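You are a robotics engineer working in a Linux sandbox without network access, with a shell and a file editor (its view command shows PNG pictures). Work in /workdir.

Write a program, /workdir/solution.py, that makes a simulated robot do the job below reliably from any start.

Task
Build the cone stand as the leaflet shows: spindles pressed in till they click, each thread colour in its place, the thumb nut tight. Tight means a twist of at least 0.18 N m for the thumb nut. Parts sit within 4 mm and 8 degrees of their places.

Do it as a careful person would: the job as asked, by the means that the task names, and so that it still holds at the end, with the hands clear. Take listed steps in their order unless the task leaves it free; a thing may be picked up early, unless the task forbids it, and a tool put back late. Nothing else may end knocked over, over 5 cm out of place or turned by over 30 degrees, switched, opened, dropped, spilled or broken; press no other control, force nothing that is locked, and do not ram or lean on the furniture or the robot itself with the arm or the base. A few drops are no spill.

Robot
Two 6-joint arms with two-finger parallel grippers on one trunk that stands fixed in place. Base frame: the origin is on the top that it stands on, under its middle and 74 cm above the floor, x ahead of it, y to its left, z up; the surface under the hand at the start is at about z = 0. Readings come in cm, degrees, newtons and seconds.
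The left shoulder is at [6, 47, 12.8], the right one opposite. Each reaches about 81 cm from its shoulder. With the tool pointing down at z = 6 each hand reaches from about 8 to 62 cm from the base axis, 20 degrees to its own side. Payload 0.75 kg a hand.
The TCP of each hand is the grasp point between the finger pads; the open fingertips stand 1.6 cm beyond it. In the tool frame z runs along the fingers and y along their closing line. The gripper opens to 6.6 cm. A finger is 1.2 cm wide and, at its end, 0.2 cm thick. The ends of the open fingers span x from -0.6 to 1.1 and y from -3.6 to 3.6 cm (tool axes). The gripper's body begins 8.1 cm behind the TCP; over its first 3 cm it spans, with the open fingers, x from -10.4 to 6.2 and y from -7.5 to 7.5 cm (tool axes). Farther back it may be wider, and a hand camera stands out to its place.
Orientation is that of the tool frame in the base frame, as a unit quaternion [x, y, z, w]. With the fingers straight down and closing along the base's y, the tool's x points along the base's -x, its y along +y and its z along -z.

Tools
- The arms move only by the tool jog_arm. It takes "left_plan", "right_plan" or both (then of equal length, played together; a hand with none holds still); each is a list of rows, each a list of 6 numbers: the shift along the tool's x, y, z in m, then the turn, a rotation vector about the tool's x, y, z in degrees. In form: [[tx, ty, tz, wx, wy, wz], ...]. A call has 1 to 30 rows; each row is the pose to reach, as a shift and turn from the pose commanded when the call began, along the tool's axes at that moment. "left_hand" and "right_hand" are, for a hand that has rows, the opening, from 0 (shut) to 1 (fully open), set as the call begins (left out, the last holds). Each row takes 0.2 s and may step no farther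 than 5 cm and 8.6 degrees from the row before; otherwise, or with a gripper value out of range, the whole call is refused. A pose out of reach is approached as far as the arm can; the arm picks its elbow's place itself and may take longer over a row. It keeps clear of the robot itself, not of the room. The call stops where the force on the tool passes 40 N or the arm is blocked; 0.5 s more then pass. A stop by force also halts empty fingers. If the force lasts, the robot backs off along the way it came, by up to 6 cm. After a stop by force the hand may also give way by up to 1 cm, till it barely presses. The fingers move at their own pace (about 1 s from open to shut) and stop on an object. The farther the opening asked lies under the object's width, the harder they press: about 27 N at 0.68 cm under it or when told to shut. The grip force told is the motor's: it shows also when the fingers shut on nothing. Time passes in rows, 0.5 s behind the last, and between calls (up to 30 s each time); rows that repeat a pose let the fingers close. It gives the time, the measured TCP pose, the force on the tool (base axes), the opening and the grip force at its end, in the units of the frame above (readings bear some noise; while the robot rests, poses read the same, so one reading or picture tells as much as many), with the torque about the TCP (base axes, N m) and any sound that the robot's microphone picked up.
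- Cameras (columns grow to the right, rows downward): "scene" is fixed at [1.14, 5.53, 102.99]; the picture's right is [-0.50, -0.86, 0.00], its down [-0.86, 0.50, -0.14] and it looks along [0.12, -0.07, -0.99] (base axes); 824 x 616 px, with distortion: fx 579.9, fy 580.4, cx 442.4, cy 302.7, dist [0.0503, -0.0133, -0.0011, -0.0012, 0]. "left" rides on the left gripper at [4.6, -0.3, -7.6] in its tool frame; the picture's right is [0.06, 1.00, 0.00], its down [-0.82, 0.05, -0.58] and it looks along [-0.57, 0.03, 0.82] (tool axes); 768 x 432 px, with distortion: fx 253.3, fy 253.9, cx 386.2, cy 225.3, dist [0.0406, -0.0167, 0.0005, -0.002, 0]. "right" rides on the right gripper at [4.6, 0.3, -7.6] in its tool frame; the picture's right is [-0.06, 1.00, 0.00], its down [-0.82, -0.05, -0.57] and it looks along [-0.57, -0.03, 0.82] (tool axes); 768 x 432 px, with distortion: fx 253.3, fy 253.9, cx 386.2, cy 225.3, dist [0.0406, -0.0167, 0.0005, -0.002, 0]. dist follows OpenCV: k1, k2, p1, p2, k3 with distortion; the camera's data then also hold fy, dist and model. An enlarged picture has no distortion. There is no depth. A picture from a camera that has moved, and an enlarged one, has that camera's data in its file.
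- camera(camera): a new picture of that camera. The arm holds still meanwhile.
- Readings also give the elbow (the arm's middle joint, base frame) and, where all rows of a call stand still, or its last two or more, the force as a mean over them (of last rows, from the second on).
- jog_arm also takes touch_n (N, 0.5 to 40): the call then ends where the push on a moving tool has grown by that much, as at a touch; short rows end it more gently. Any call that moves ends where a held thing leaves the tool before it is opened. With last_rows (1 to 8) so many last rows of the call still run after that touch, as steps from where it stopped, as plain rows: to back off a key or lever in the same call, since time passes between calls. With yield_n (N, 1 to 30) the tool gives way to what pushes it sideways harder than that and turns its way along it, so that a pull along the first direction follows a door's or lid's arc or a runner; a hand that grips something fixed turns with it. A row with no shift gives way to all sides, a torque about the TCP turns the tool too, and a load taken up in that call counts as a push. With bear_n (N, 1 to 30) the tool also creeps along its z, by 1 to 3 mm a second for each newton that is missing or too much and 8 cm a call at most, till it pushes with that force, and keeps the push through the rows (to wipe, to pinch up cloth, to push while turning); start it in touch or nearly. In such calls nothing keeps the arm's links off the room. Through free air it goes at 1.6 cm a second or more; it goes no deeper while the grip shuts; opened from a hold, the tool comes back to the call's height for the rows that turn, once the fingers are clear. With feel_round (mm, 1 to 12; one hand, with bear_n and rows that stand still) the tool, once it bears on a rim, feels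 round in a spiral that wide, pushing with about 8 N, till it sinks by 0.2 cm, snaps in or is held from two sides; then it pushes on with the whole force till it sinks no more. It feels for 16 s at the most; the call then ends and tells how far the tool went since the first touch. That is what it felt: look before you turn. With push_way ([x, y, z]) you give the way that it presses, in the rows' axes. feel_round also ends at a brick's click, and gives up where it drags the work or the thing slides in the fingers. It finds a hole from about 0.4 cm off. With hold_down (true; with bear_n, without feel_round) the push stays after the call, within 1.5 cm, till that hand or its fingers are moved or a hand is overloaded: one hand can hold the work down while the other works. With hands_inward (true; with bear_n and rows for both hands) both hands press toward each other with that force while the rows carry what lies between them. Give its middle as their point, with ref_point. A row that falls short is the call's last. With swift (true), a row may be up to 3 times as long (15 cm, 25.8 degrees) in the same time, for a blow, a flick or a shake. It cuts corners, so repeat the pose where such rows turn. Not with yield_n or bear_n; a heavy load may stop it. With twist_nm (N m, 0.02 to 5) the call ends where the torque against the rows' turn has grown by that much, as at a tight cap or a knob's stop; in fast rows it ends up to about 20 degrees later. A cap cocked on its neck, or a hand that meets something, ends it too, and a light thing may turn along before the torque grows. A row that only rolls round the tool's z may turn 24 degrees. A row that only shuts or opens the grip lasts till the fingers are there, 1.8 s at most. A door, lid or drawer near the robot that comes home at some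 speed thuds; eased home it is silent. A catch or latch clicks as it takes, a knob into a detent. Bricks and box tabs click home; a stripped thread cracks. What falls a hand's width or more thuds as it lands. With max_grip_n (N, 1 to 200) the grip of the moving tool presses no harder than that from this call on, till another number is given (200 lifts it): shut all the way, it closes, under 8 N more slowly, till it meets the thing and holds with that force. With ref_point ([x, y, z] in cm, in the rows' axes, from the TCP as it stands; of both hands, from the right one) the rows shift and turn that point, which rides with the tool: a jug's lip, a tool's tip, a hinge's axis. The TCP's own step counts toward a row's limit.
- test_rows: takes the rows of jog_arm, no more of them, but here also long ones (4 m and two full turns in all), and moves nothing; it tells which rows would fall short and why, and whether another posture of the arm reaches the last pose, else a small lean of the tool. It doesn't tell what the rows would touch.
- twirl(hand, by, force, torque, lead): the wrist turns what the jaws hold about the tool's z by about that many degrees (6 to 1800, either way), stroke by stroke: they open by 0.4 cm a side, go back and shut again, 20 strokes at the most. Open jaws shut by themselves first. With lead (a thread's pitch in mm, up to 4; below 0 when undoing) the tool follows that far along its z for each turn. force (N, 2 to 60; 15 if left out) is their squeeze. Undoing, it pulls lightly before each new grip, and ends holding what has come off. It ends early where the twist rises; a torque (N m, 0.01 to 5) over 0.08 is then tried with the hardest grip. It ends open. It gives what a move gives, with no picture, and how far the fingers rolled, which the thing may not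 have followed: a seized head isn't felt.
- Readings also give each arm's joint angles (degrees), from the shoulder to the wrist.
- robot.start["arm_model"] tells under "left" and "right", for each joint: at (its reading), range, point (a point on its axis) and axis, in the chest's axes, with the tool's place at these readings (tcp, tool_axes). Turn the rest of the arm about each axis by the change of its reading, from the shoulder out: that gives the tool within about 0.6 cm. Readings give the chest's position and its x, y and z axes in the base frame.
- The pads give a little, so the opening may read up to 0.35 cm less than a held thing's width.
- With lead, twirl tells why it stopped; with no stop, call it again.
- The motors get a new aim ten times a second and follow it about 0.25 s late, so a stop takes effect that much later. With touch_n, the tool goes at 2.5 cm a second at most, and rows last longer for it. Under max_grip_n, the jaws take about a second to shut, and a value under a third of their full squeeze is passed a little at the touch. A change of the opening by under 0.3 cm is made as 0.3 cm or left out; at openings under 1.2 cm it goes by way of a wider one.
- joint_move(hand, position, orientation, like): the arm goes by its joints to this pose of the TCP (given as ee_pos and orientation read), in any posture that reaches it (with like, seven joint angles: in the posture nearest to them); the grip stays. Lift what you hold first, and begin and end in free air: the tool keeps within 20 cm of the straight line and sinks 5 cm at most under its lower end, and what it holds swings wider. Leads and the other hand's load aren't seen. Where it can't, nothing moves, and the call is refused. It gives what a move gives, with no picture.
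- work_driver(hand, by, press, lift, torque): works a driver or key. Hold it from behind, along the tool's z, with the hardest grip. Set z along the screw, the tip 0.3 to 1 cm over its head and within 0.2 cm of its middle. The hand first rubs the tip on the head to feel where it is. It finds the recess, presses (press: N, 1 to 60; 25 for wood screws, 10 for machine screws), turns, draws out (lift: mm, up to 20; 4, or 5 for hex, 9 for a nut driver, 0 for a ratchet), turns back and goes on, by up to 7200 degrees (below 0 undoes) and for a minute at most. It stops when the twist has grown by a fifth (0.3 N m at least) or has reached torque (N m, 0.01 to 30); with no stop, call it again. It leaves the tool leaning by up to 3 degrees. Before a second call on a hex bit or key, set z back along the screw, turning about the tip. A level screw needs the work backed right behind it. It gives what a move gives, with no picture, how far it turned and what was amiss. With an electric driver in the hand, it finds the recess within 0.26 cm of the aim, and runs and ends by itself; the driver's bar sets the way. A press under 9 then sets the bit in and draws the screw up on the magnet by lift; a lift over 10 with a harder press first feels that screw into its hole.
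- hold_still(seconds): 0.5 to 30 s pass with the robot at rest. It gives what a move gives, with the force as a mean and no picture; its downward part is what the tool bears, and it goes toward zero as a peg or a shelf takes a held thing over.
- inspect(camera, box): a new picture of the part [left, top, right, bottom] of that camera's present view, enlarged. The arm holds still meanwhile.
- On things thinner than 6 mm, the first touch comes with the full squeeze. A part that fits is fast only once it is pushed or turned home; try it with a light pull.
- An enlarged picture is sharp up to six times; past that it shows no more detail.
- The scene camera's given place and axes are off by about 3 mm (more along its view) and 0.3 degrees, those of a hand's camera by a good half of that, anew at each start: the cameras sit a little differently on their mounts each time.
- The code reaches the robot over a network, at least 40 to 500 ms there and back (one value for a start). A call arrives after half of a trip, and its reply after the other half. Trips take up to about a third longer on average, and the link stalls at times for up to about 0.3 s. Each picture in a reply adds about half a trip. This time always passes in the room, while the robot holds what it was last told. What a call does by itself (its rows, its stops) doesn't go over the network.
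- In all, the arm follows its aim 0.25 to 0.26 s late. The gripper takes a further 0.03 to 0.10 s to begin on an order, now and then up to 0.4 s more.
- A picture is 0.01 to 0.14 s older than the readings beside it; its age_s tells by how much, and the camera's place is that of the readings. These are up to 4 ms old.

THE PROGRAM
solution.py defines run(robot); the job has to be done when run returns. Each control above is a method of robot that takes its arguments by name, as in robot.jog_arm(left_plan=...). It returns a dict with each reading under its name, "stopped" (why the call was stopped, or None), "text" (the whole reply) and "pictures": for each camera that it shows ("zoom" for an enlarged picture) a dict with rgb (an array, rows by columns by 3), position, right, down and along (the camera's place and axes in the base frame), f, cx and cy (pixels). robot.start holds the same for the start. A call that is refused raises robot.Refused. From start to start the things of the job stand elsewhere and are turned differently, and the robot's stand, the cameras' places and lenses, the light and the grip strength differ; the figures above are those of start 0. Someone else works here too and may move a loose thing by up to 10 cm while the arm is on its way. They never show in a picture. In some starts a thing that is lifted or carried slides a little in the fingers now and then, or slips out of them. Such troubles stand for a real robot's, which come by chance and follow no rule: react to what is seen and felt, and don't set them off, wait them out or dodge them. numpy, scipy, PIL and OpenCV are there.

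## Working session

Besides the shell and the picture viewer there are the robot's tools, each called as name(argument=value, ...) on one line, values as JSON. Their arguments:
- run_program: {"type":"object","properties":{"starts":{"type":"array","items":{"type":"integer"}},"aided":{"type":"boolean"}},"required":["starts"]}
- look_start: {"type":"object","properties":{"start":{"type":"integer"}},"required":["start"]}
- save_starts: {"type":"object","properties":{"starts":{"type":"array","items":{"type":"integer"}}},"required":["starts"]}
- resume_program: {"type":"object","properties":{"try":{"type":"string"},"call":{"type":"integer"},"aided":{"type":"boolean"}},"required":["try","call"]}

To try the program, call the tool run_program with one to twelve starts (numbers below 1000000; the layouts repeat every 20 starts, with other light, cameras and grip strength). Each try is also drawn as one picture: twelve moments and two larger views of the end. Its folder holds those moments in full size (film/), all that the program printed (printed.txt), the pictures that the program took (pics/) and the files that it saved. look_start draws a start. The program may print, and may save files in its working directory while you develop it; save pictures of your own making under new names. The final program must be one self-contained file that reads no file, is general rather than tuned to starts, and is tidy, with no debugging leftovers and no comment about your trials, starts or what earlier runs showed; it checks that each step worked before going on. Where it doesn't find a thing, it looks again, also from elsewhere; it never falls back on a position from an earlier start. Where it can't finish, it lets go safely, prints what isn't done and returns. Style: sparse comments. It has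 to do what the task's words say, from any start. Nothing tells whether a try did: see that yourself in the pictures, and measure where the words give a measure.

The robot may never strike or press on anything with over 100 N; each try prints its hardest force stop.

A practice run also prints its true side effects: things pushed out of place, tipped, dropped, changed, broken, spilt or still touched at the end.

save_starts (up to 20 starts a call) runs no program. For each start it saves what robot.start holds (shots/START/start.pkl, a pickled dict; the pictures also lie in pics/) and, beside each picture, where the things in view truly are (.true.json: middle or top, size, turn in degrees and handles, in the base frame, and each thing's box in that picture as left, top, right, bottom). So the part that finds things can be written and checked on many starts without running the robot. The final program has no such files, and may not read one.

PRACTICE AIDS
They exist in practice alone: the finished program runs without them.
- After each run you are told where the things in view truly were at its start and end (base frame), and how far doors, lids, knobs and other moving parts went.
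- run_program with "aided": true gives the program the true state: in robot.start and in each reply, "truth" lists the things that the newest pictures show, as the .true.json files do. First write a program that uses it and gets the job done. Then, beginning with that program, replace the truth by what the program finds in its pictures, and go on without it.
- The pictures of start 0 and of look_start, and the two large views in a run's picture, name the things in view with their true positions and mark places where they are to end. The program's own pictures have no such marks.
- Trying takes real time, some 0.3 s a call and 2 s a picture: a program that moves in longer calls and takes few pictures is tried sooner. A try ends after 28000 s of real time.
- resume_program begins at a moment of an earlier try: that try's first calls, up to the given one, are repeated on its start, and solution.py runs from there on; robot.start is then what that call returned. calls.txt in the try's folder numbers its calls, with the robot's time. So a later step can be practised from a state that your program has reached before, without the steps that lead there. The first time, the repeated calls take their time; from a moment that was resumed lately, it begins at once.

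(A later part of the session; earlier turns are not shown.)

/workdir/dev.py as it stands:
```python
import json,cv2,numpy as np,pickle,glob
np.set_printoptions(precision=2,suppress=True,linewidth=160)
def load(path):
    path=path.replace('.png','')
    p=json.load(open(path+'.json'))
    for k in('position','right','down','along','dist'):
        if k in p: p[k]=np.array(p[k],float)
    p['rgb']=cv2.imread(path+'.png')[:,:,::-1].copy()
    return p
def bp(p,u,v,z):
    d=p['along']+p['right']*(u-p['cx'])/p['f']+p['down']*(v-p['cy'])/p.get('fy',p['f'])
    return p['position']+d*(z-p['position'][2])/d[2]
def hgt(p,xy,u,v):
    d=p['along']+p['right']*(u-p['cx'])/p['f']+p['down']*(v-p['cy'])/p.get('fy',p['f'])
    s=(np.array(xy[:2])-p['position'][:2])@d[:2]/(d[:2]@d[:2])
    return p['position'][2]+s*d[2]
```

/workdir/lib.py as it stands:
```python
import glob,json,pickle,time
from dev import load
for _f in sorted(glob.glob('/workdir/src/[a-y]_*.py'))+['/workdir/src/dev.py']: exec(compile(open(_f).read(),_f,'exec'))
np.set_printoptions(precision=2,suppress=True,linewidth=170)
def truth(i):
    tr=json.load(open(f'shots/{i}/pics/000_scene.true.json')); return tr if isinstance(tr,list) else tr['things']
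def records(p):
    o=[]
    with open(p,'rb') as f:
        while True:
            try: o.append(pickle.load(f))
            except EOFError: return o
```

```bash
cd /workdir; cat src/j_job.py src/dev.py
```

```text
# ---------------------------------------------------------------- the thumb nut

NUT_FOOT = TENON + 0.15
THREAD, PITCH = 0.6, 0.1  # how far the nut has to be screwed down, and how far it goes in a turn
NUT_OPENING = 4.4
TWISTS = 0.17, 0.34, 0.34, 0.19  # N m: running the nut down, two pulls, and the proof that it is tight


def strokes_for(room, nut, at, span):
    """The arm and the grip that turn the nut farthest in one stroke, with the first and the last angle."""
    cloud, best = room.cloud(but=[nut]), (np.inf,)
    for arm, grip in product(room.arms, grips(NUT)):
        costs = []
        for angle in range(0, 360, 10):
            T = at(grip, angle, THREAD)
            cost = max(arm.strain(T), arm.strain(T @ pose((0, 0, -3))) - 4)
            costs.append(cost if cost < 4 and room.clearance(arm, arm.joints_for(T), NUT_OPENING, cloud) > 0.2 else np.inf)
        for first, length in product(range(36), range(4, span // 10 + 1)):
            cost = grip.cost + max(costs[k % 36] for k in range(first, first + length + 1)) - length
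            if cost < best[0]:
                best = cost, arm, grip, 10 * (first + length), 10 * first
    if best[0] == np.inf:
        raise Trouble('the thumb nut is out of reach')
    return best[1:]


def tighten(room, span):
    """Screws the nut down in strokes of up to that span, pulls it tight and tries whether it stands the twist."""
    nut, axis = room.all(NUT)[0], Seat(room.all(MAST)[0], pose(NUT_FOOT * UP), 1.0)

    def at(grip, angle, height):
        return axis.above(pose(axis.T[:3, 3], room.base.T) @ spin(angle) @ grip.T, height)

    def arc(begin, end, step):
        return [arm.joints_for(at(grip, angle, height)) for angle in np.linspace(begin, end, int(abs(end - begin) / step) + 2)[1:]]

    def seen_height(sides):
        for sides in range(sides, 3):
            if measure(room, arm, axis, sides)[nut] > 0.5:
                DEV.note('  nut', axis.height_of(nut), sides)  #dev
                return np.clip(axis.height_of(nut), 0, THREAD + 0.2)
        raise Lost(nut)

    arm, grip, first, last = strokes_for(room, nut, at, span)
    DEV.note('strokes', arm.name, angle_of(grip.T[:3, 2], -UP), first, last)  #dev
    room.travel(arm, at(grip, first, THREAD) @ pose((0, 0, -3)), NUT_OPENING)
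    height, stage = seen_height(1), 0
    arm.slide(at(grip, first, height), 0.7)
    for stroke in range(int(1.5 * 360 * THREAD / PITCH / (first - last)) + 12):
        if stage == 1 or stage == stroke % 4 == 0:
            height = seen_height(stage)
            stage *= int(height < 0.3)
        arm.trim(at(grip, first, height), PINCH, 0.12, 3)
        if norm(put(at(grip, first, height), PINCH) - put(arm.tool, PINCH)) > 0.6:
            raise Trouble('the hand does not get to the thumb nut')
        arm.play([arm.u] * 3, 0, touching=True, max_grip_n=200)
        if not 2 < arm.gap < 3:
            raise Trouble('the fingers missed the thumb nut')
        end = first - 40 if stage else last
        path = arc(first, end, 4)
        stopped = arm.play(path + path[-1:], touching=True, twist_nm=TWISTS[stage])
        angle = first - (first - end) * (norm(np.array(path) - arm.u, axis=1).argmin() + 1) / len(path) if stopped else end
        DEV.nut(arm, 'stroke %d %d %.0f %s' % (stroke, stage, first - angle, stopped and stopped[11:17] + stopped[29:55]))  #dev
        if stopped and 'torque' not in stopped or arm.gap < 2:
            raise Trouble('the fingers slid off the thumb nut')
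        stage = stage + 1 if stopped or stage in (1, 2) else 0
        height = max(height - PITCH * (first - angle) / 360, 0)
        arm.jaws(NUT_OPENING)
        arm.play(arc(angle, first, 7.5))
        if stage == len(TWISTS):
            DEV.nut(arm, 'stroke end')  #dev
            return arm.slide(arm.tool @ pose((0, 0, -3)), 1.0)
    raise Trouble('the thumb nut does not get tight')


# ---------------------------------------------------------------- the job

def find_base(room):
    """Finds the base and the mat that it stands on."""
    room.things, room.mat = [], None
    for least, swings in product((0.78, 0.6), (((0, 0), (0, 0)), ((70, 0), (0, 0)), ((-35, 0), (25, 14)))):
        for arm, swing in zip(room.arms, swings):
            room.travel(arm, arm.home + np.pad(swing, (0, 4)), WIDEST)
        view = room.scene()
        if not survey(room, [view], least, least < 0.7, PARTS[:1]):
            break
    else:
        raise Trouble('the base is not to be seen')
    shift = (MAT - room.base.T[2, 3]) * UP
    room.scene_shift, view.T, room.base.T = room.scene_shift + shift, pose(shift) @ view.T, pose(shift) @ room.base.T
    survey(room, [view], 0.65, parts=PARTS[:2])
    guess = pose(room.base.middle * (1, 1, 0))
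    guess = likeliest(scan(view, BOARD, [guess], 18, 0.8) + [(0.1, guess)])[1]
    room.mat = Thing('mat', BOARD, refine(view, BOARD, guess, room.screens(), 0.01, 0.01, (1.2, 0.8, 0.5, 0.3))[1])
    room.arms[1].leeway = LEEWAY + np.clip(1.5 - room.mat.middle[1], 0, 4)  # the farther the mat lies toward the wall, the farther that is
    return view


def get_ready(room):
    """Calibrates both arms and finds all parts."""
    views = [find_base(room)]
    survey(room, views, 0.8)
    for arm in room.arms:
        views += calibrate(room, arm)[:2]
        room.park(arm)
    shift = np.mean([arm.shift for arm in room.arms], 0) * (1, 1, 0)
    room.scene_shift = room.scene_shift - shift
    for arm in room.arms:
        arm.shift = arm.shift - shift
    for item in room.things + views + [room.mat]:
        item.T = pose(-shift) @ item.T
    missing = survey(room, views[1:], 0.8)
    for arm in room.arms:
        for view in overview(room, arm) if missing else ():
            views.append(view)
            missing = survey(room, [view], 0.8)
            if not missing:
                break
        room.park(arm)
    missing = missing and survey(room, views, 0.62) and survey(room, views, 0.6, True)
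    if set(missing) - {'leaflet'}:
        raise Trouble('this is not to be seen: ' + ', '.join(missing))


def empty_hands(room):
    for arm in room.arms:
        if arm.held:
            set_down(room, arm, free_places(room, arm.held))


def put_aside(room, thing, seat, later=()):
    """Takes the thing to a stopover on its way to the seat; whether there is one."""
    place = stopover(room, thing, seat, later)
    DEV.note('stopover', thing.name, place and put(place.place, thing.kind.solid.middle), place and heading_of(place.T[:3, 0]))  #dev
    arm = place and pick(room, [thing], place)
    if arm:
        set_down(room, arm, [place] + free_places(room, thing))
    return bool(arm)


def clear_round(room, thing):
    """Takes a loose part away that is close beside the thing; whether there was one."""
    outline = put(thing.T, thing.kind.solid.cloud)
    for other in room.things:
        if other is not thing and other.kind.round and not other.carrier and other.kind.solid.distance(other.T, outline) < 2.5:
            places = [place for place in free_places(room, other) if norm(place.T[:3, 3] - thing.middle) > 12]
            for place in places[:30:3]:
                arm = pick(room, [other], place)
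                if arm:
                    set_down(room, arm, [place] + places)
                    return True
    return False


def fetch(room, things, seat):
    """Takes one of the things, by way of a stopover on the mat if no grip suits both its place and its seat."""
    empty_hands(room)
    for attempt in range(4):
        refresh(room, room.scene())
        arm = pick(room, things, seat)
        if arm:
            return arm
        if not any(put_aside(room, thing, seat) for thing in things):
            if not attempt:
                look_over(room, things[0])
            elif not clear_round(room, things[0]):
                things[0].margin = max(things[0].margin - 0.3, -0.6)
    raise Trouble('no grip suits the %s' % things[0].name)


def make_room(room, to_come):
    """Lays the long parts out anew that no grip would suit once the steps before theirs are done."""
    empty_hands(room)
    later = {}
    for _, kind, seat, _ in to_come:
        thing = next(thing for thing in room.loose(kind) if thing not in later)
        with supposing(later):
            easy = kind not in (MAST, BAR) or plan(room, [thing], seat, 8)[1]
            seated = seat.T
        if not easy:
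            put_aside(room, thing, seat, later)
        later[thing] = seated


def recover(room, trouble):
    for arm in room.arms:
        withdraw(room, arm)
    if isinstance(trouble, Lost):
        look_again(room, trouble.thing)
    elif isinstance(trouble, Unfit):
        empty_hands(room)
    else:
        for arm in sorted(room.arms, key=lambda arm: bool(arm.held)):
            room.park(arm)


def persist(room, task, tries=8):
    """Does the task, and takes it up again after a mishap."""
    trouble = None
    for _ in range(tries):
        try:
            if trouble:
                recover(room, trouble)
            return task()
        except Trouble as error:
            trouble = error
            DEV.trouble(room, error)  #dev
    raise trouble


def fit(room, kind, seat, how):
    """Fits a part of that kind; after a mishap it goes on with the same part."""
    things, arm = room.loose(kind), None

    def task():
        nonlocal things, arm
        if not (arm and (arm.held or things[0].carrier)):
            arm = None
            arm = fetch(room, things, seat)
            things, arm.clicked = [arm.held], False
        part = things[0]
        try:
            if arm.held:
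                how(room, arm, seat)
                let_go(arm)
        except Lost as lost:
            if lost.thing is not part or norm((part.T - seat.T)[:2, 3]) > 3:
                raise
            arm.jaws(min(arm.width + 1.1, WIDEST))
        confirm(room, arm, part, seat)
        if kind is SPINDLE and not arm.clicked:
            part.T, part.carrier = raised(part.T, 0.5), None
            raise Trouble('the spindle has not clicked')

    persist(room, task)


def press_in(room, arm, seat):
    insertion = enter(room, arm, seat, 0.22)
    for most in (20, 26, 32):
        insertion.press(np.linspace(6, most, 4), seat.entry + 0.5)
        DEV.note('CLICK', arm.clicked)  #dev
        if arm.clicked:
            return
        arm.relax()
        if not insertion.is_in(0.22):
            raise Trouble('the spindle is not in its hole')
    arm.clicked = insertion.height < 0.1 - seat.entry


def slide_on(room, arm, seat):
    insertion = enter(room, arm, seat, min(0.7, seat.entry / 2))
    insertion.sink(seat.entry - insertion.drop, 1.2)


def seat_bar(room, arm, seat):
    """Leads the bar over the stud, then onto the tenon, which has hardly any play."""
    insertion = enter(room, arm, seat, 1.0)
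    insertion.mouth = TENON - SHAFT
    for attempt in range(12):
        sunk = insertion.tap(0.5, attempt % 4, 2, 0.3)
        if insertion.is_in(0.5) and sunk:
            return insertion.sink(insertion.mouth - 0.1)
    raise Trouble('the guide bar does not go onto the tenon')


def on_spindle(room, hole, height):
    """The seat on the hole's spindle at that height over the base's foot."""
    spindle = min(room.all(SPINDLE), key=lambda thing: norm(thing.T[:3, 3] - put(room.base.T, (*hole, 0))))
    return Seat(spindle, pose((0, 0, height - SPINDLE_FOOT)), SPINDLE_FOOT + 8.5 - height, (0.3, 1.2, 2.2))


def steps(room):
    """The leaflet's steps: what each is called, the kind of part, its seat and the way to fit it."""
    base, mast = room.base, room.all(MAST)[0]
    for hole in sorted(HOLES, key=lambda hole: put(base.T, (*hole, 0))[1]):
        yield 'spindles', SPINDLE, Seat(base, pose((*hole, SPINDLE_FOOT)), PLATE - SPINDLE_FOOT), press_in
    for name, kinds, height in (('foam pads', [PAD] * 3, PLATE), ('cone holders', [HOLDER] * 3, PLATE + 1), ('cones', CONES, PLATE + 1)):
        for k in (1, 0, 2):
            yield name, kinds[k], on_spindle(room, HOLES[k], height), slide_on
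    yield 'mast', MAST, Seat(base, pose((*SOCKET, PLATE)), SOCKET_TOP - PLATE), slide_on
    yield 'guide bar', BAR, Seat(mast, pose(SHAFT * UP), STUD - SHAFT), seat_bar
    yield 'thumb nut', NUT, Seat(mast, pose((NUT_FOOT + THREAD) * UP), STUD - NUT_FOOT - THREAD), slide_on


def build(room, to_do):
    persist(room, lambda: get_ready(room), 3)
    DEV.stage(room, 'ready')  #dev
    for index, (name, kind, seat, how) in enumerate(steps(room)):
        if index < DEV.first or index in DEV.skip: continue  #dev
        del to_do[:to_do.index(name)]
        if kind is CONES[1]:
            with suppress(Trouble):
                persist(room, lambda: make_room(room, list(steps(room))[index:]), 4)
        fit(room, kind, seat, how)
        DEV.stage(room, 'step%d' % index)  #dev
    spans = iter((110, 60, 40, 40, 40))

    def screw_on():
        if room.loose(NUT):
            fit(room, NUT, seat, slide_on)
        tighten(room, next(spans))

    persist(room, screw_on, 5)


def leave(room):
    """Puts down what is still held and takes the hands away."""
    for arm in room.arms:
        with suppress(Trouble):
            withdraw(room, arm)
    with suppress(Trouble):
        empty_hands(room)
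    for arm in room.arms:
        with suppress(Trouble):
            room.park(arm)


def run(robot):
    room = Room(robot)
    to_do = ['spindles', 'foam pads', 'cone holders', 'cones', 'mast', 'guide bar', 'thumb nut']
    try:
        build(room, to_do)
        print('The cone stand is built.')
    except Trouble as trouble:
        print('Stopped, as %s. Not done: %s.' % (trouble, ', '.join(to_do)))
    leave(room)
class Dev:
    skip = (); first = 0; calls = 0; truth = []; now = 0
    def stage(self, room, tag):
        dev_save(room, tag); self.troubles = max(self.troubles - 1, 0)
    def trouble(self, room, error):
        self.note('TROUBLE', repr(error)[:150], 'call', self.calls); dev_truth('trouble', [getattr(error, 'thing', Thing('none', 0, 0)).name])
        self.troubles += 1
        assert self.troubles < self.most
    def nut(self, arm, tag):
        o = []
        for t in arm.reply.get('truth') or []:
            if t['name'] == 'thumb nut': o += [t['centre'], t['yaw']]
            if t['name'] in ('cone stand base', 'thread guide bar'): o += [t['name'][-3:], t['yaw'], t['tilt']]
        self.note(tag[:60], *o, 'Fz', arm.force[2], 'Tz', arm.reply[arm.name + '_ft_torque'][2], 'gap', arm.gap, arm.reply[arm.name + '_grasp_force'])
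    def nut_test(self, *a): pass
    on = False; troubles = 0; most = 5; n = 0; log = []; tag = ''
    def overlay(self, links, D, matched, owner):
        self.last = (links, D, matched, owner)
    def draw(self, name):
        links, D, matched, owner = self.last; ims = {}
        for k, (view, edges, place) in enumerate(links):
            im = ims.setdefault(id(view), view.rgb[:, :, ::-1].copy())
            if len(edges):
                for p, ok in zip(view.trace(place(D), edges)[0], matched[owner == k]):
                    cv2.circle(im, (int(p[0] * 16), int(p[1] * 16)), 20, (0, 200, 0) if ok else (0, 0, 255), -1, cv2.LINE_AA, 4)
        for j, im in enumerate(ims.values()):
            cv2.imwrite('%s_%d.jpg' % (name, j), im)
    def shot(self, tag):
        self.n += 1; self.draw('f%03d_%s' % (self.n, tag.replace(' ', '')))
    def note(self, *a):
        with open('notes.txt', 'a') as f:
            f.write(' '.join(np.array2string(np.asarray(x), precision=2, suppress_small=True, max_line_width=300) if isinstance(x, (np.ndarray, float, np.floating)) else str(x) for x in a) + '\n')
    def heard(self, arm):
        extra = [l for l in arm.reply['text'].split('\n') if not l.startswith(('left_', 'right_', 'time', 'chest')) and 'joints allow' not in l]
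        if extra: self.note('  !!', arm.name, 'call', self.calls, ' / '.join(extra)[:200])
    def keep(self, name, x):
        import pickle
        with open(name + '.pkl', 'ab') as f: pickle.dump(x, f)
DEV = Dev()
def dev_truth(tag, names=None):
    for t in DEV.truth:
        if 'foot_top_z' in t and (names is None or t['name'].split()[-1] in [n.split()[-1] for n in names]): DEV.note('   TRUE', tag, t['name'], t['centre'], t['yaw'], t['tilt'], t['foot_top_z'])
def dev_near(part):
    for t in DEV.truth:
        if 'foot_top_z' in t and t['name'].split()[-1] == part.name.split()[-1] and norm(np.array(t['centre'][:2]) - part.middle[:2]) < 5: DEV.note('   TRUE', t['name'], t['centre'], t['yaw'], t['tilt'], t['foot_top_z'])
def dev_say(arm, tag):
    DEV.note(' >', tag, 'tcp', arm.tool[:3, 3], 'tilt', angles(arm.tool @ spin(180, 1)), 'F', arm.force, 'gap', arm.gap)
KINDS = [BASE, SPINDLE, PAD, HOLDER, *CONES, MAST, BAR, NUT, BLOCK, LEAFLET]
def dev_save(room, tag):
    import pickle
    st = dict(things=[(t.name, KINDS.index(t.kind), t.T, room.things.index(t.carrier) if t.carrier else None) for t in room.things], scene=room.scene_shift, first=room.first_scene if tag == 'ready' else None, mat=room.mat.T,
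              arms=[{**{k: getattr(a, k) for k in ('offsets', 'shift', 'fix', 'slack', 'grasp', 'width', 'mount', 'told_mount', 'u', 'gap', 'pushed', 'leeway')}, 'held': room.things.index(a.held) if a.held else None,
                     'lens': (a.lens.f, a.lens.centre, a.lens.distortion)} for a in room.arms], calls=DEV.calls)
    pickle.dump(st, open('state_%s.pkl' % tag, 'wb')); DEV.note('STATE', tag, 'call', DEV.calls, 'time', DEV.now)
def dev_load(robot, st):
    start = dict(robot.start)
    if 'chest position' not in start: start['chest position'] = (0, 0, 12.8)
    pic = dict(rgb=np.zeros((432, 768, 3), np.uint8), right=(1, 0, 0), down=(0, 1, 0), along=(0, 0, 1), position=(0, 0, 0), f=1, cx=1, cy=1)
    start['pictures'] = dict(left=pic, right=pic)
    for h in ('left', 'right'):
        for k, v in (('_ee_pos', (30, 0, 20)), ('_orientation', (0, 1, 0, 0)), ('_finger_gap', 6.6), ('_contact_force', (0, 0, 0)), ('_grasp_force', 0)): start.setdefault(h + k, v)
    robot.start = start
    room = Room(robot); room.scene_shift = st['scene']; room.mat = Thing('mat', BOARD, st['mat'])
    room.things = [Thing(n, KINDS[k], T) for n, k, T, b in st['things']]
    for t, (n, k, T, b) in zip(room.things, st['things']): t.carrier = None if b is None else room.things[b]
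    for a, d in zip(room.arms, st['arms']):
        d = dict(d); h = d.pop('held'); a.lens.f, a.lens.centre, a.lens.distortion = d.pop('lens')
        for k, v in d.items(): setattr(a, k, v)
        a.held = None if h is None else room.things[h]
    DEV.calls = st['calls']
    return room
class Counted:
    def __init__(s, robot): s.r = robot; s.start = robot.start; s.Refused = robot.Refused; DEV.calls = 0
    def __getattr__(s, n):
        def call(**k):
            DEV.calls += 1; r = getattr(s.r, n)(**k); DEV.now = r.get('time', DEV.now); return r
        return call
def dev_guard(f):
    def run(robot):
        try: f(Counted(robot))
        except Exception as e:
            import traceback; DEV.note('CRASH', traceback.format_exc()); print('CRASH', repr(e)[:150])
    return run
```

```bash
cd /workdir; cat t42.py; echo ------; cat t43.py; echo ------; cat t34.py; echo -----; cat t25.py; echo ----; cat t23.py; ls /tmp/*.pkl; ls t4*.py t5*.py
```

```text
# the mast's two ends in the pictures in which it was located
from t25 import *
import glob
rng=np.random.default_rng(0)
SW=about((0,0,SHAFT/2),spin(180,0)); data=[]
for run in sys.argv[2:]:
    os.chdir('/workdir'); M=moves(run); cs=sorted(M); o=[]
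    txt=open('runs/%s/notes.txt'%run).read(); a=re.search(r'STATE step11 call (\d+)',txt); c0=int(a.group(1)) if a else 0
    TR=[(k,M[k][-1]['truth']) for k in cs if k>c0-30 and any(t['name']=='square mast' and abs(t['centre'][2]-2)<.05 for t in M[k][-1].get('truth') or []) and any('base' in t['name'] for t in M[k][-1]['truth'])]
    def want(c,f):
        m=M[max(k for k in cs if k<c)]
        return 'scene' not in f and (c0<c<c0+14 or c0==0 and c<45) and any(k.endswith('_hand') for k in m[5])
    try:
      for c,f,room,arm,v,tr in frames(run,want):
        tr=min(TR,key=lambda x:abs(x[0]-c))[1]; th=room.all(MAST)[0]; t=[t for t in tr if t['name']=='square mast']; B=[t for t in tr if 'base' in t['name']]
        if not t or not B or abs(t[0]['centre'][2]-2)>.05: continue
        true=pose(np.array(t[0]['centre'])+(room.base.middle-B[0]['centre'])*(1,1,0))@spin(90,0)@pose(-MAST.solid.middle)
        scr=room.screens([th]); vis=visible(v,MAST,true,scr); d=norm(v.T[:3,3]-put(true,MAST.solid.middle)); hover=d<20 and put(arm.tool,PINCH)[2]<9
        mid=v.project(put(true,MAST.solid.middle))/v.size
        if vis<.3 or d>36 or not hover and (abs(mid-.5).max()>.27 or d<28): continue
        data.append((run,c,hover,true,v.rgb,v.T,v.f,v.centre,v.distortion,v.mount,arm.gap,[(KINDS.index(x.kind),x.T) for x in room.things if x is not th],room.mat.T,t[0]['yaw']))
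        o.append('%d%s'%(c,'H'*int(hover)))
    except Exception as e: o.append(repr(e)[:60])
    print(run,*o,flush=True)
pickle.dump(data,open('/tmp/'+sys.argv[1],'wb'))
------
from lib import *
import sys,os
os.chdir('/tmp/w')
SW=about((0,0,SHAFT/2),spin(180,0))
def cases(names):
    seen=set()
    for n in names:
        for run,c,hover,true,rgb,T,f,ce,di,mount,gap,things,mat,yaw in pickle.load(open('/tmp/'+n,'rb')):
            if (run,c) in seen: continue
            seen.add((run,c))
            v=View(dict(rgb=rgb,right=T[:3,0],down=T[:3,1],along=T[:3,2],position=T[:3,3],f=f[0],fy=f[1],cx=ce[0],cy=ce[1],dist=di)); v.mount=mount; v.hand=hand_solid(round(gap,1))
            class R: pass
            room=Room.__new__(Room); room.arms=[]; room.things=[Thing('x',KINDS[k],T) for k,T in things]; room.mat=Thing('mat',BOARD,mat); room.misses=[]; room.furniture=[]
            th=Thing('mast',MAST,true); room.things.append(th)
            yield run,c,hover,true,v,room,th,yaw
if __name__=='__main__':
  for run,c,hover,true,v,room,th,yaw in cases(sys.argv[1:]):
    s='%s %d %s %.0f:'%(run[-3:],c,'H' if hover else 'f',yaw); scr=room.screens([th])
    for G in (true,true@SW):
        th.T=G; sh,T=sight(room,v,th,2.5)
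        if T is None: s+=' NONE'; continue
        e=edges_in(v,MAST,T,scr); _,(m,)=align([(v,e,lambda D:inv(v.T)@T@D[0])],[(0.01,)*6],(0.1,)); z=e[:,2]
        f=lambda k:'%d/%d'%(m[k].sum(),k.sum())
        s+=' | %.2f dy %.1f foot %s shaft %s sh %s tenon %s stud %s'%(sh,(T-G)[1,3],f(z<.01),f((z>.01)&(z<SHAFT-.01)),f(abs(z-SHAFT)<.011),f((z>SHAFT+.011)&(z<TENON+.01)),f(z>TENON+.01))
    print(s,flush=True)
------
# the mast in hand-camera pictures taken before it is picked
from t25 import *
rng=np.random.default_rng(0)
for run in sys.argv[1:]:
    os.chdir('/workdir'); M=moves(run); cs=sorted(M); o=[]
    def want(c,f):
        m=M[max(k for k in cs if k<c)]; t=[t for t in m[-1].get('truth') or [] if t['name']=='square mast']
        return 'scene' not in f and t and abs(t[0]['centre'][2]-2)<.05 and any(k.endswith('_hand') for k in m[5])
    n=0
    for c,f,room,arm,v,tr in frames(run,want):
        th=room.all(MAST)[0]; t=[t for t in tr if t['name']=='square mast']; B=[t for t in tr if 'base' in t['name']]
        if not t or not B or abs(t[0]['centre'][2]-2)>.05: continue
        true=pose(np.array(t[0]['centre'])+(room.base.middle-B[0]['centre'])*(1,1,0))@spin(90,0)@pose(-MAST.solid.middle)
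        vis=visible(v,MAST,true,room.screens([th])); d=norm(v.T[:3,3]-put(true,MAST.solid.middle)); hover=d<17 and put(arm.tool,PINCH)[2]<9
        if vis<(.5 if hover else .9) or d>36 or not hover and n>2: continue
        n+=not hover; s='%d %s d%.0f:'%(c,'HOVER' if hover else 'far',d)
        for flip in (0,) if hover else (0,1):
            th.T=pose(rng.normal(0,(.15,.2,0) if hover else (.5,1.5,0)))@true@(MAST.flip if flip else np.eye(4)); t0=time.time()
            sh,T=sight(room,v,th,2.5 if hover else 4,not hover)
            s+=' NONE' if T is None else ' %.2f %s%s'%(sh,(put(T,MAST.solid.middle)-put(true,MAST.solid.middle))[:2].round(1),' FLIP'*int(T[1,2]>0))
        o.append(s)
    print(run[-3:],' | '.join(o),'%.1fs'%(time.time()-t0),flush=True)
-----
# recorded pictures of a run with the room as it then was
from t23 import *
import os,re
from dev import load as pic
NAMES={'cone stand base':BASE,'foam pad':PAD,'cone holder':HOLDER,'thread cone':CONES[0],'steel spindle':SPINDLE,'thumb nut':NUT,'square mast':MAST,'thread guide bar':BAR}
def frames(run,want=None):
    d='/workdir/runs/'+run; os.chdir('/workdir'); M=moves(run); cs=sorted(M)
    calls=[int(l.split()[0]) for l in open(d+'/calls.txt') if l.split()[0].isdigit() and l.split()[3] in('camera','inspect')]
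    files=sorted((f for f in os.listdir(d+'/pics') if f.endswith('png') and not f.startswith('000')),key=lambda f:int(f.split('_')[0]))
    S=sorted((pickle.load(open(d+'/'+f,'rb'))['calls'],f[6:-4]) for f in os.listdir(d) if f.startswith('state_'))
    for c,f in zip(calls,files):
        if c<S[0][0] or want and not want(c,f): continue
        os.chdir('/workdir'); room=load(run,[t for k,t in S if k<=c][-1]); r=M[max(k for k in cs if k<c)][-1]
        for a in room.arms: a.read(r); a.fix=np.eye(4)
        v=View(pic(d+'/pics/'+f)); arm=None
        if 'scene' in f: v.T=pose(room.scene_shift)@v.T
        else:
            arm=min(room.arms,key=lambda a:norm((a.forward(a.u)@a.told_mount-v.T)[:3,3])); arm.u=arm.inverse(v.T@inv(arm.told_mount))
            v.T,v.mount,v.hand=arm.tool@arm.mount,arm.mount,hand_solid(round(arm.gap,1))
        nxt=[k for k in cs if k>c]; tr=M[nxt[0]][-1].get('truth',[]) if nxt else []
        os.chdir('/tmp/w'); yield c,f,room,arm,v,tr
----
import sys,pickle,numpy as np
from lib import *
import lib
def load(run,tag):
    class R: start={}
    return dev_load(R,pickle.load(open('runs/%s/state_%s.pkl'%(run,tag),'rb')))
def moves(run):
    f=open('runs/%s/moves.pkl'%run,'rb'); M=[]
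    while True:
        try: M.append(pickle.load(f))
        except EOFError: break
    T={round(float(l.split()[1]),1):int(l.split()[0]) for l in open('runs/%s/calls.txt'%run) if l.split()[0].isdigit() and 'jog_arm' in l}
    return {T.get(round(m[-1]['time'],1),-1):m for m in M}
if __name__=='__main__':
    room=load('020_start100','step14'); M=moves('020_start100'); L,R=room.arms
    for c in (744,746,748,749,750):
        if c not in M: continue
        r=M[c][-1]; L.read(r); R.read(r); print(c,L.u.round(),L.force,R.force)
    for u in M[749][2][::2]:
        print(u.round(), round(room.clearance(R,u,3.9,L.cloud()),1), round(room.clearance(R,u,3.9,room.cloud(but=room.all(NUT))),1), R.tool_at(u)[:3,3].round(1))
/tmp/ma.pkl
/tmp/mb.pkl
/tmp/mc.pkl
/tmp/md.pkl
t4.py
t40.py
t41.py
t42.py
t43.py
t44.py
t45.py
t5.py
```

```bash
cd /workdir; cat t36.py; echo -----; cat t40.py; echo -----; cat t33.py; echo; cat ed.py; cat build.py; cat m_late.py; cat m_full.py
```

```text
# replays look_again on recorded pictures: t36.py RUN... ; only the first loss after each drop
from t25 import *
import time
def cases(run):
    L=open('/workdir/runs/%s/notes.txt'%run).read().split('\n'); out=[]
    for i,l in enumerate(L):
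        if l.startswith('STATE lost'):
            c=int(l.split()[1][4:]); j=next((j for j in range(i,len(L)) if L[j].startswith('REFOUND')),None)
            if j is None: continue
            n=sum(x.startswith('rating') for x in L[i:j]); name=L[j][8:L[j].index('[')].strip()
            dropped=any(x.startswith('DROPPED') or 'left the tool' in x for x in L[max(i-9,0):i])
            out.append((c,n,name,dropped,L[j],[x for x in L[j+1:j+4] if 'TRUE refound' in x]))
    return out
def replay(run,c,n,name):
    os.chdir('/workdir'); room=load(run,'lost%d'%c); room.first_scene=pickle.load(open('runs/%s/state_ready.pkl'%run,'rb'))['first']
    cand=[t for t in room.things if t.name==name and not t.carrier]
    thing=cand[0] if len(cand)==1 else None
    if thing is None:
        prev=[f for f in os.listdir('runs/'+run) if f=='state_ready.pkl']; r0=load(run,'ready')
        thing=max(cand,key=lambda t:norm(t.T-r0.things[room.things.index(t)].T))
    def looks(room_,place):
        k=0
        for cc,f,r,arm,v,tr in frames(run,lambda cc,f:cc>c):
            for a,b in zip(room.arms,r.arms): a.u,a.gap,a.fix=b.u,b.gap,b.fix
            if arm is None:
                class R:
                    @staticmethod
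                    def camera(camera): return {'pictures':{'scene':pic('/workdir/runs/%s/pics/%s'%(run,f))}}
                room.robot=R; v=room.scene()
            k+=1; looks.k=k; yield v
            if k==n: return
    lib.looks_round=looks; lib.look_again(room,thing); return room,thing,looks.k
if __name__=='__main__':
    only=os.environ.get('ONLY')
    for run in sys.argv[1:]:
        for c,n,name,dropped,old,tr in cases(run):
            if (only and only not in name) or not (dropped or os.environ.get('ALL')) or (os.environ.get('CALL') and int(os.environ['CALL'])!=c): continue
            open('/tmp/w/notes.txt','a').write('==== %s %d\n'%(run,c)); t0=time.time(); room,thing,k=replay(run,c,n,name)
            P=[(np.array(eval(x[x.index('['):x.index(']')+1])),x[x.index(']')+1:]) for x in tr]
            P=[p for p in P if all(norm(p[0]-o.middle)>1 for o in room.things if o is not thing and o.kind is thing.kind)]
            print(run[-3:],c,name,'views %d/%d'%(k,n),thing.middle.round(1),'%.2f'%thing.T[2,2],'| true',*[(p[0].tolist(),p[1][:10]) for p in P],'ERR %.1f'%min([norm(p[0]-thing.middle) for p in P],default=-1),'%.0fs'%(time.time()-t0),flush=True)
-----
# bar step: notes beside the true height of the bar over the tenon's mouth
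from t23 import *
import re
for run in sys.argv[1:]:
    txt=open('runs/%s/notes.txt'%run).read()
    a=re.search(r'STATE step12 call (\d+)',txt); b=re.search(r'STATE step13 call (\d+)',txt)
    if not a: continue
    part=txt[a.end():b.start() if b else None]
    M=moves(run); lo=int(a.group(1)); hi=int(b.group(1)) if b else max(M)
    seq=[]
    for l in part.split('\n'):
        if l.startswith('  sunk'): seq.append('s'+l.split()[1])
        elif l.startswith('  is in'): seq.append('I(%s %s)'%tuple(l.split()[2:4]))
        elif l.startswith('lined'): seq.append('\n  LINED')
        elif l.startswith('TROUBLE'): seq.append('\n  '+l[:70])
        elif l.startswith('plan'): seq.append('\n  '+l[:75])
    print(run,hi-lo,'calls',' '.join(seq)[:900])
    zs=[]; last=lo
    for c in sorted(M):
        if lo<=c<=hi:
            r=M[c][-1]; T={t['name']:t for t in r.get('truth') or [] if 'foot_top_z' in t}
            B=T.get('thread guide bar')
            if B and 22<B['centre'][2]<27: zs.append(('|' if c-last>1 else '')+'%.1f'%(B['centre'][2]-24.75))
            last=c
    print('   true',' '.join(zs)[:520])
-----
from t23 import *
run,a,b=sys.argv[1],int(sys.argv[2]),int(sys.argv[3]); M=moves(run); last=None
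for c in sorted(M):
    if a<=c<=b:
        m=M[c]; r=m[-1]; T={t['name']:t for t in r.get('truth') or [] if 'foot_top_z' in t}
        B,S,P=T.get('thread guide bar'),T.get('square mast'),T.get('cone stand base')
        if B and S and P and m[0]==sys.argv[4]:
            hole=np.array(B['centre'])+put(spin(B['yaw']+90),(3.0,0,0))
            foot=np.array(P['centre'])+put(spin(P['yaw']+90),(4.7,0,0)); foot[2]=2.6; top=foot+(np.array(S['centre'])-foot)*2
            print(c,len(m[2]),'hole',hole.round(2),B['yaw'],B['tilt'],'top',top.round(1),S['yaw'],S['tilt'],'d',(hole-top).round(1),'F',np.round(r[m[0]+'_contact_force']))

def sub(f,a,b,n=1):
    f='src/'+f+'.py'; s=open(f).read(); assert a in s,(f,a); open(f,'w').write(s.replace(a,b,n))
def cut(f,a,b,new):
    f='src/'+f+'.py'; s=open(f).read(); i=s.index(a); j=s.index(b,i) if b else len(s); open(f,'w').write(s[:i]+new+s[j:])
import sys,glob,re
# build.py [final] [main file]
final='final' in sys.argv
main=[a for a in sys.argv[1:] if a!='final']
s=''.join(open(f).read() for f in sorted(glob.glob('src/[a-y]_*.py')))
if final:
    s=''.join(l for l in s.splitlines(True) if '#dev' not in l).rstrip()+'\n'
else:
    s+='\n'+open('src/dev.py').read()+''.join('\n'+open(m).read() for m in main)
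open('solution.py','w').write(s); compile(s,'solution.py','exec'); print(len(s.splitlines()),'lines')
DEV.first = 12; DEV.most = 8
run = dev_guard(run)
DEV.most = 9
_look = look_again
def look_again(room, thing):
    dev_save(room, 'lost%d' % DEV.calls); _look(room, thing); DEV.note('REFOUND', thing.name, thing.middle, thing.T[:3, 2]); dev_truth('refound', [thing.name])
run = dev_guard(run)
```

```bash
cd /workdir; cat t45.py; cat lib.py; cat notes.sh; cat mk.sh; cat mn.sh
```

```text
# true hole position against the upright mast, averaged, at the taps on the tenon
from t23 import *
for run,a,b,side in (('024_start232',575,826,'right'),('024_start232',826,912,'right'),('024_start224',500,640,'left'),('024_start224',725,770,'left'),('024_start223',660,760,'right')):
    M=moves(run); o=[]; rest=None; seg=[]
    for c in sorted(M):
        m=M[c]; r=m[-1]; T={t['name']:t for t in r.get('truth') or [] if 'foot_top_z' in t}
        B,S=T.get('thread guide bar'),T.get('square mast')
        if not(a<=c<=b and B and S and m[0]==side): continue
        hole=np.array(B['centre'])+put(spin(B['yaw']+90),(3.0,0,0))
        if 23.5<hole[2]<24.9: seg.append(np.r_[hole,S['centre'][:2],B['yaw']-S['yaw'],B['tilt'],S['tilt']])
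        elif seg: o.append((c,len(seg),np.mean(seg,0))); seg=[]
    if seg: o.append((c,len(seg),np.mean(seg,0)))
    print(run)
    for c,n,x in o[:3]+o[3:-2:3]+o[-2:]: print('  ',c,n,x)
import glob,json,pickle,time
from dev import load
for _f in sorted(glob.glob('/workdir/src/[a-y]_*.py'))+['/workdir/src/dev.py']: exec(compile(open(_f).read(),_f,'exec'))
np.set_printoptions(precision=2,suppress=True,linewidth=170)
def truth(i):
    tr=json.load(open(f'shots/{i}/pics/000_scene.true.json')); return tr if isinstance(tr,list) else tr['things']
def records(p):
    o=[]
    with open(p,'rb') as f:
        while True:
            try: o.append(pickle.load(f))
            except EOFError: return o
#!/bin/bash
# notes.sh run [egrep-exclude]
grep -Ev "${2:-^found|^cal|^fingers|^offsets}" /workdir/runs/$1/notes.txt | sed -E 's/ +/ /g; s/\[ /[/g; s/ \]/]/g; s/([^0-9])0\.([0-9])/\1.\2/g' | cut -c1-${3:-200}
#!/bin/bash
# mk.sh "0" "117 3:4" ... two at a time
printf '%s\n' "$@" | xargs -P2 -I{} bash -c 'a="{}"; s=${a%% *}; SHOT=$SHOT timeout 540 python3 -u mock.py $a > /tmp/o$s 2>&1'
for a in "$@"; do s=${a%% *}; cut -c1-150 /tmp/o$s | head -12; grep -E 'TROUBLE|CRASH|stopover' /tmp/m$s/notes.txt | cut -c1-150; grep STATE /tmp/m$s/notes.txt | tail -1; done
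#!/bin/bash
grep -v '!!' /tmp/m$1/notes.txt | sed -E 's/ +/ /g; s/\[ /[/g; s/ \]/]/g; s/([^0-9])0\.([0-9])/\1.\2/g'
```

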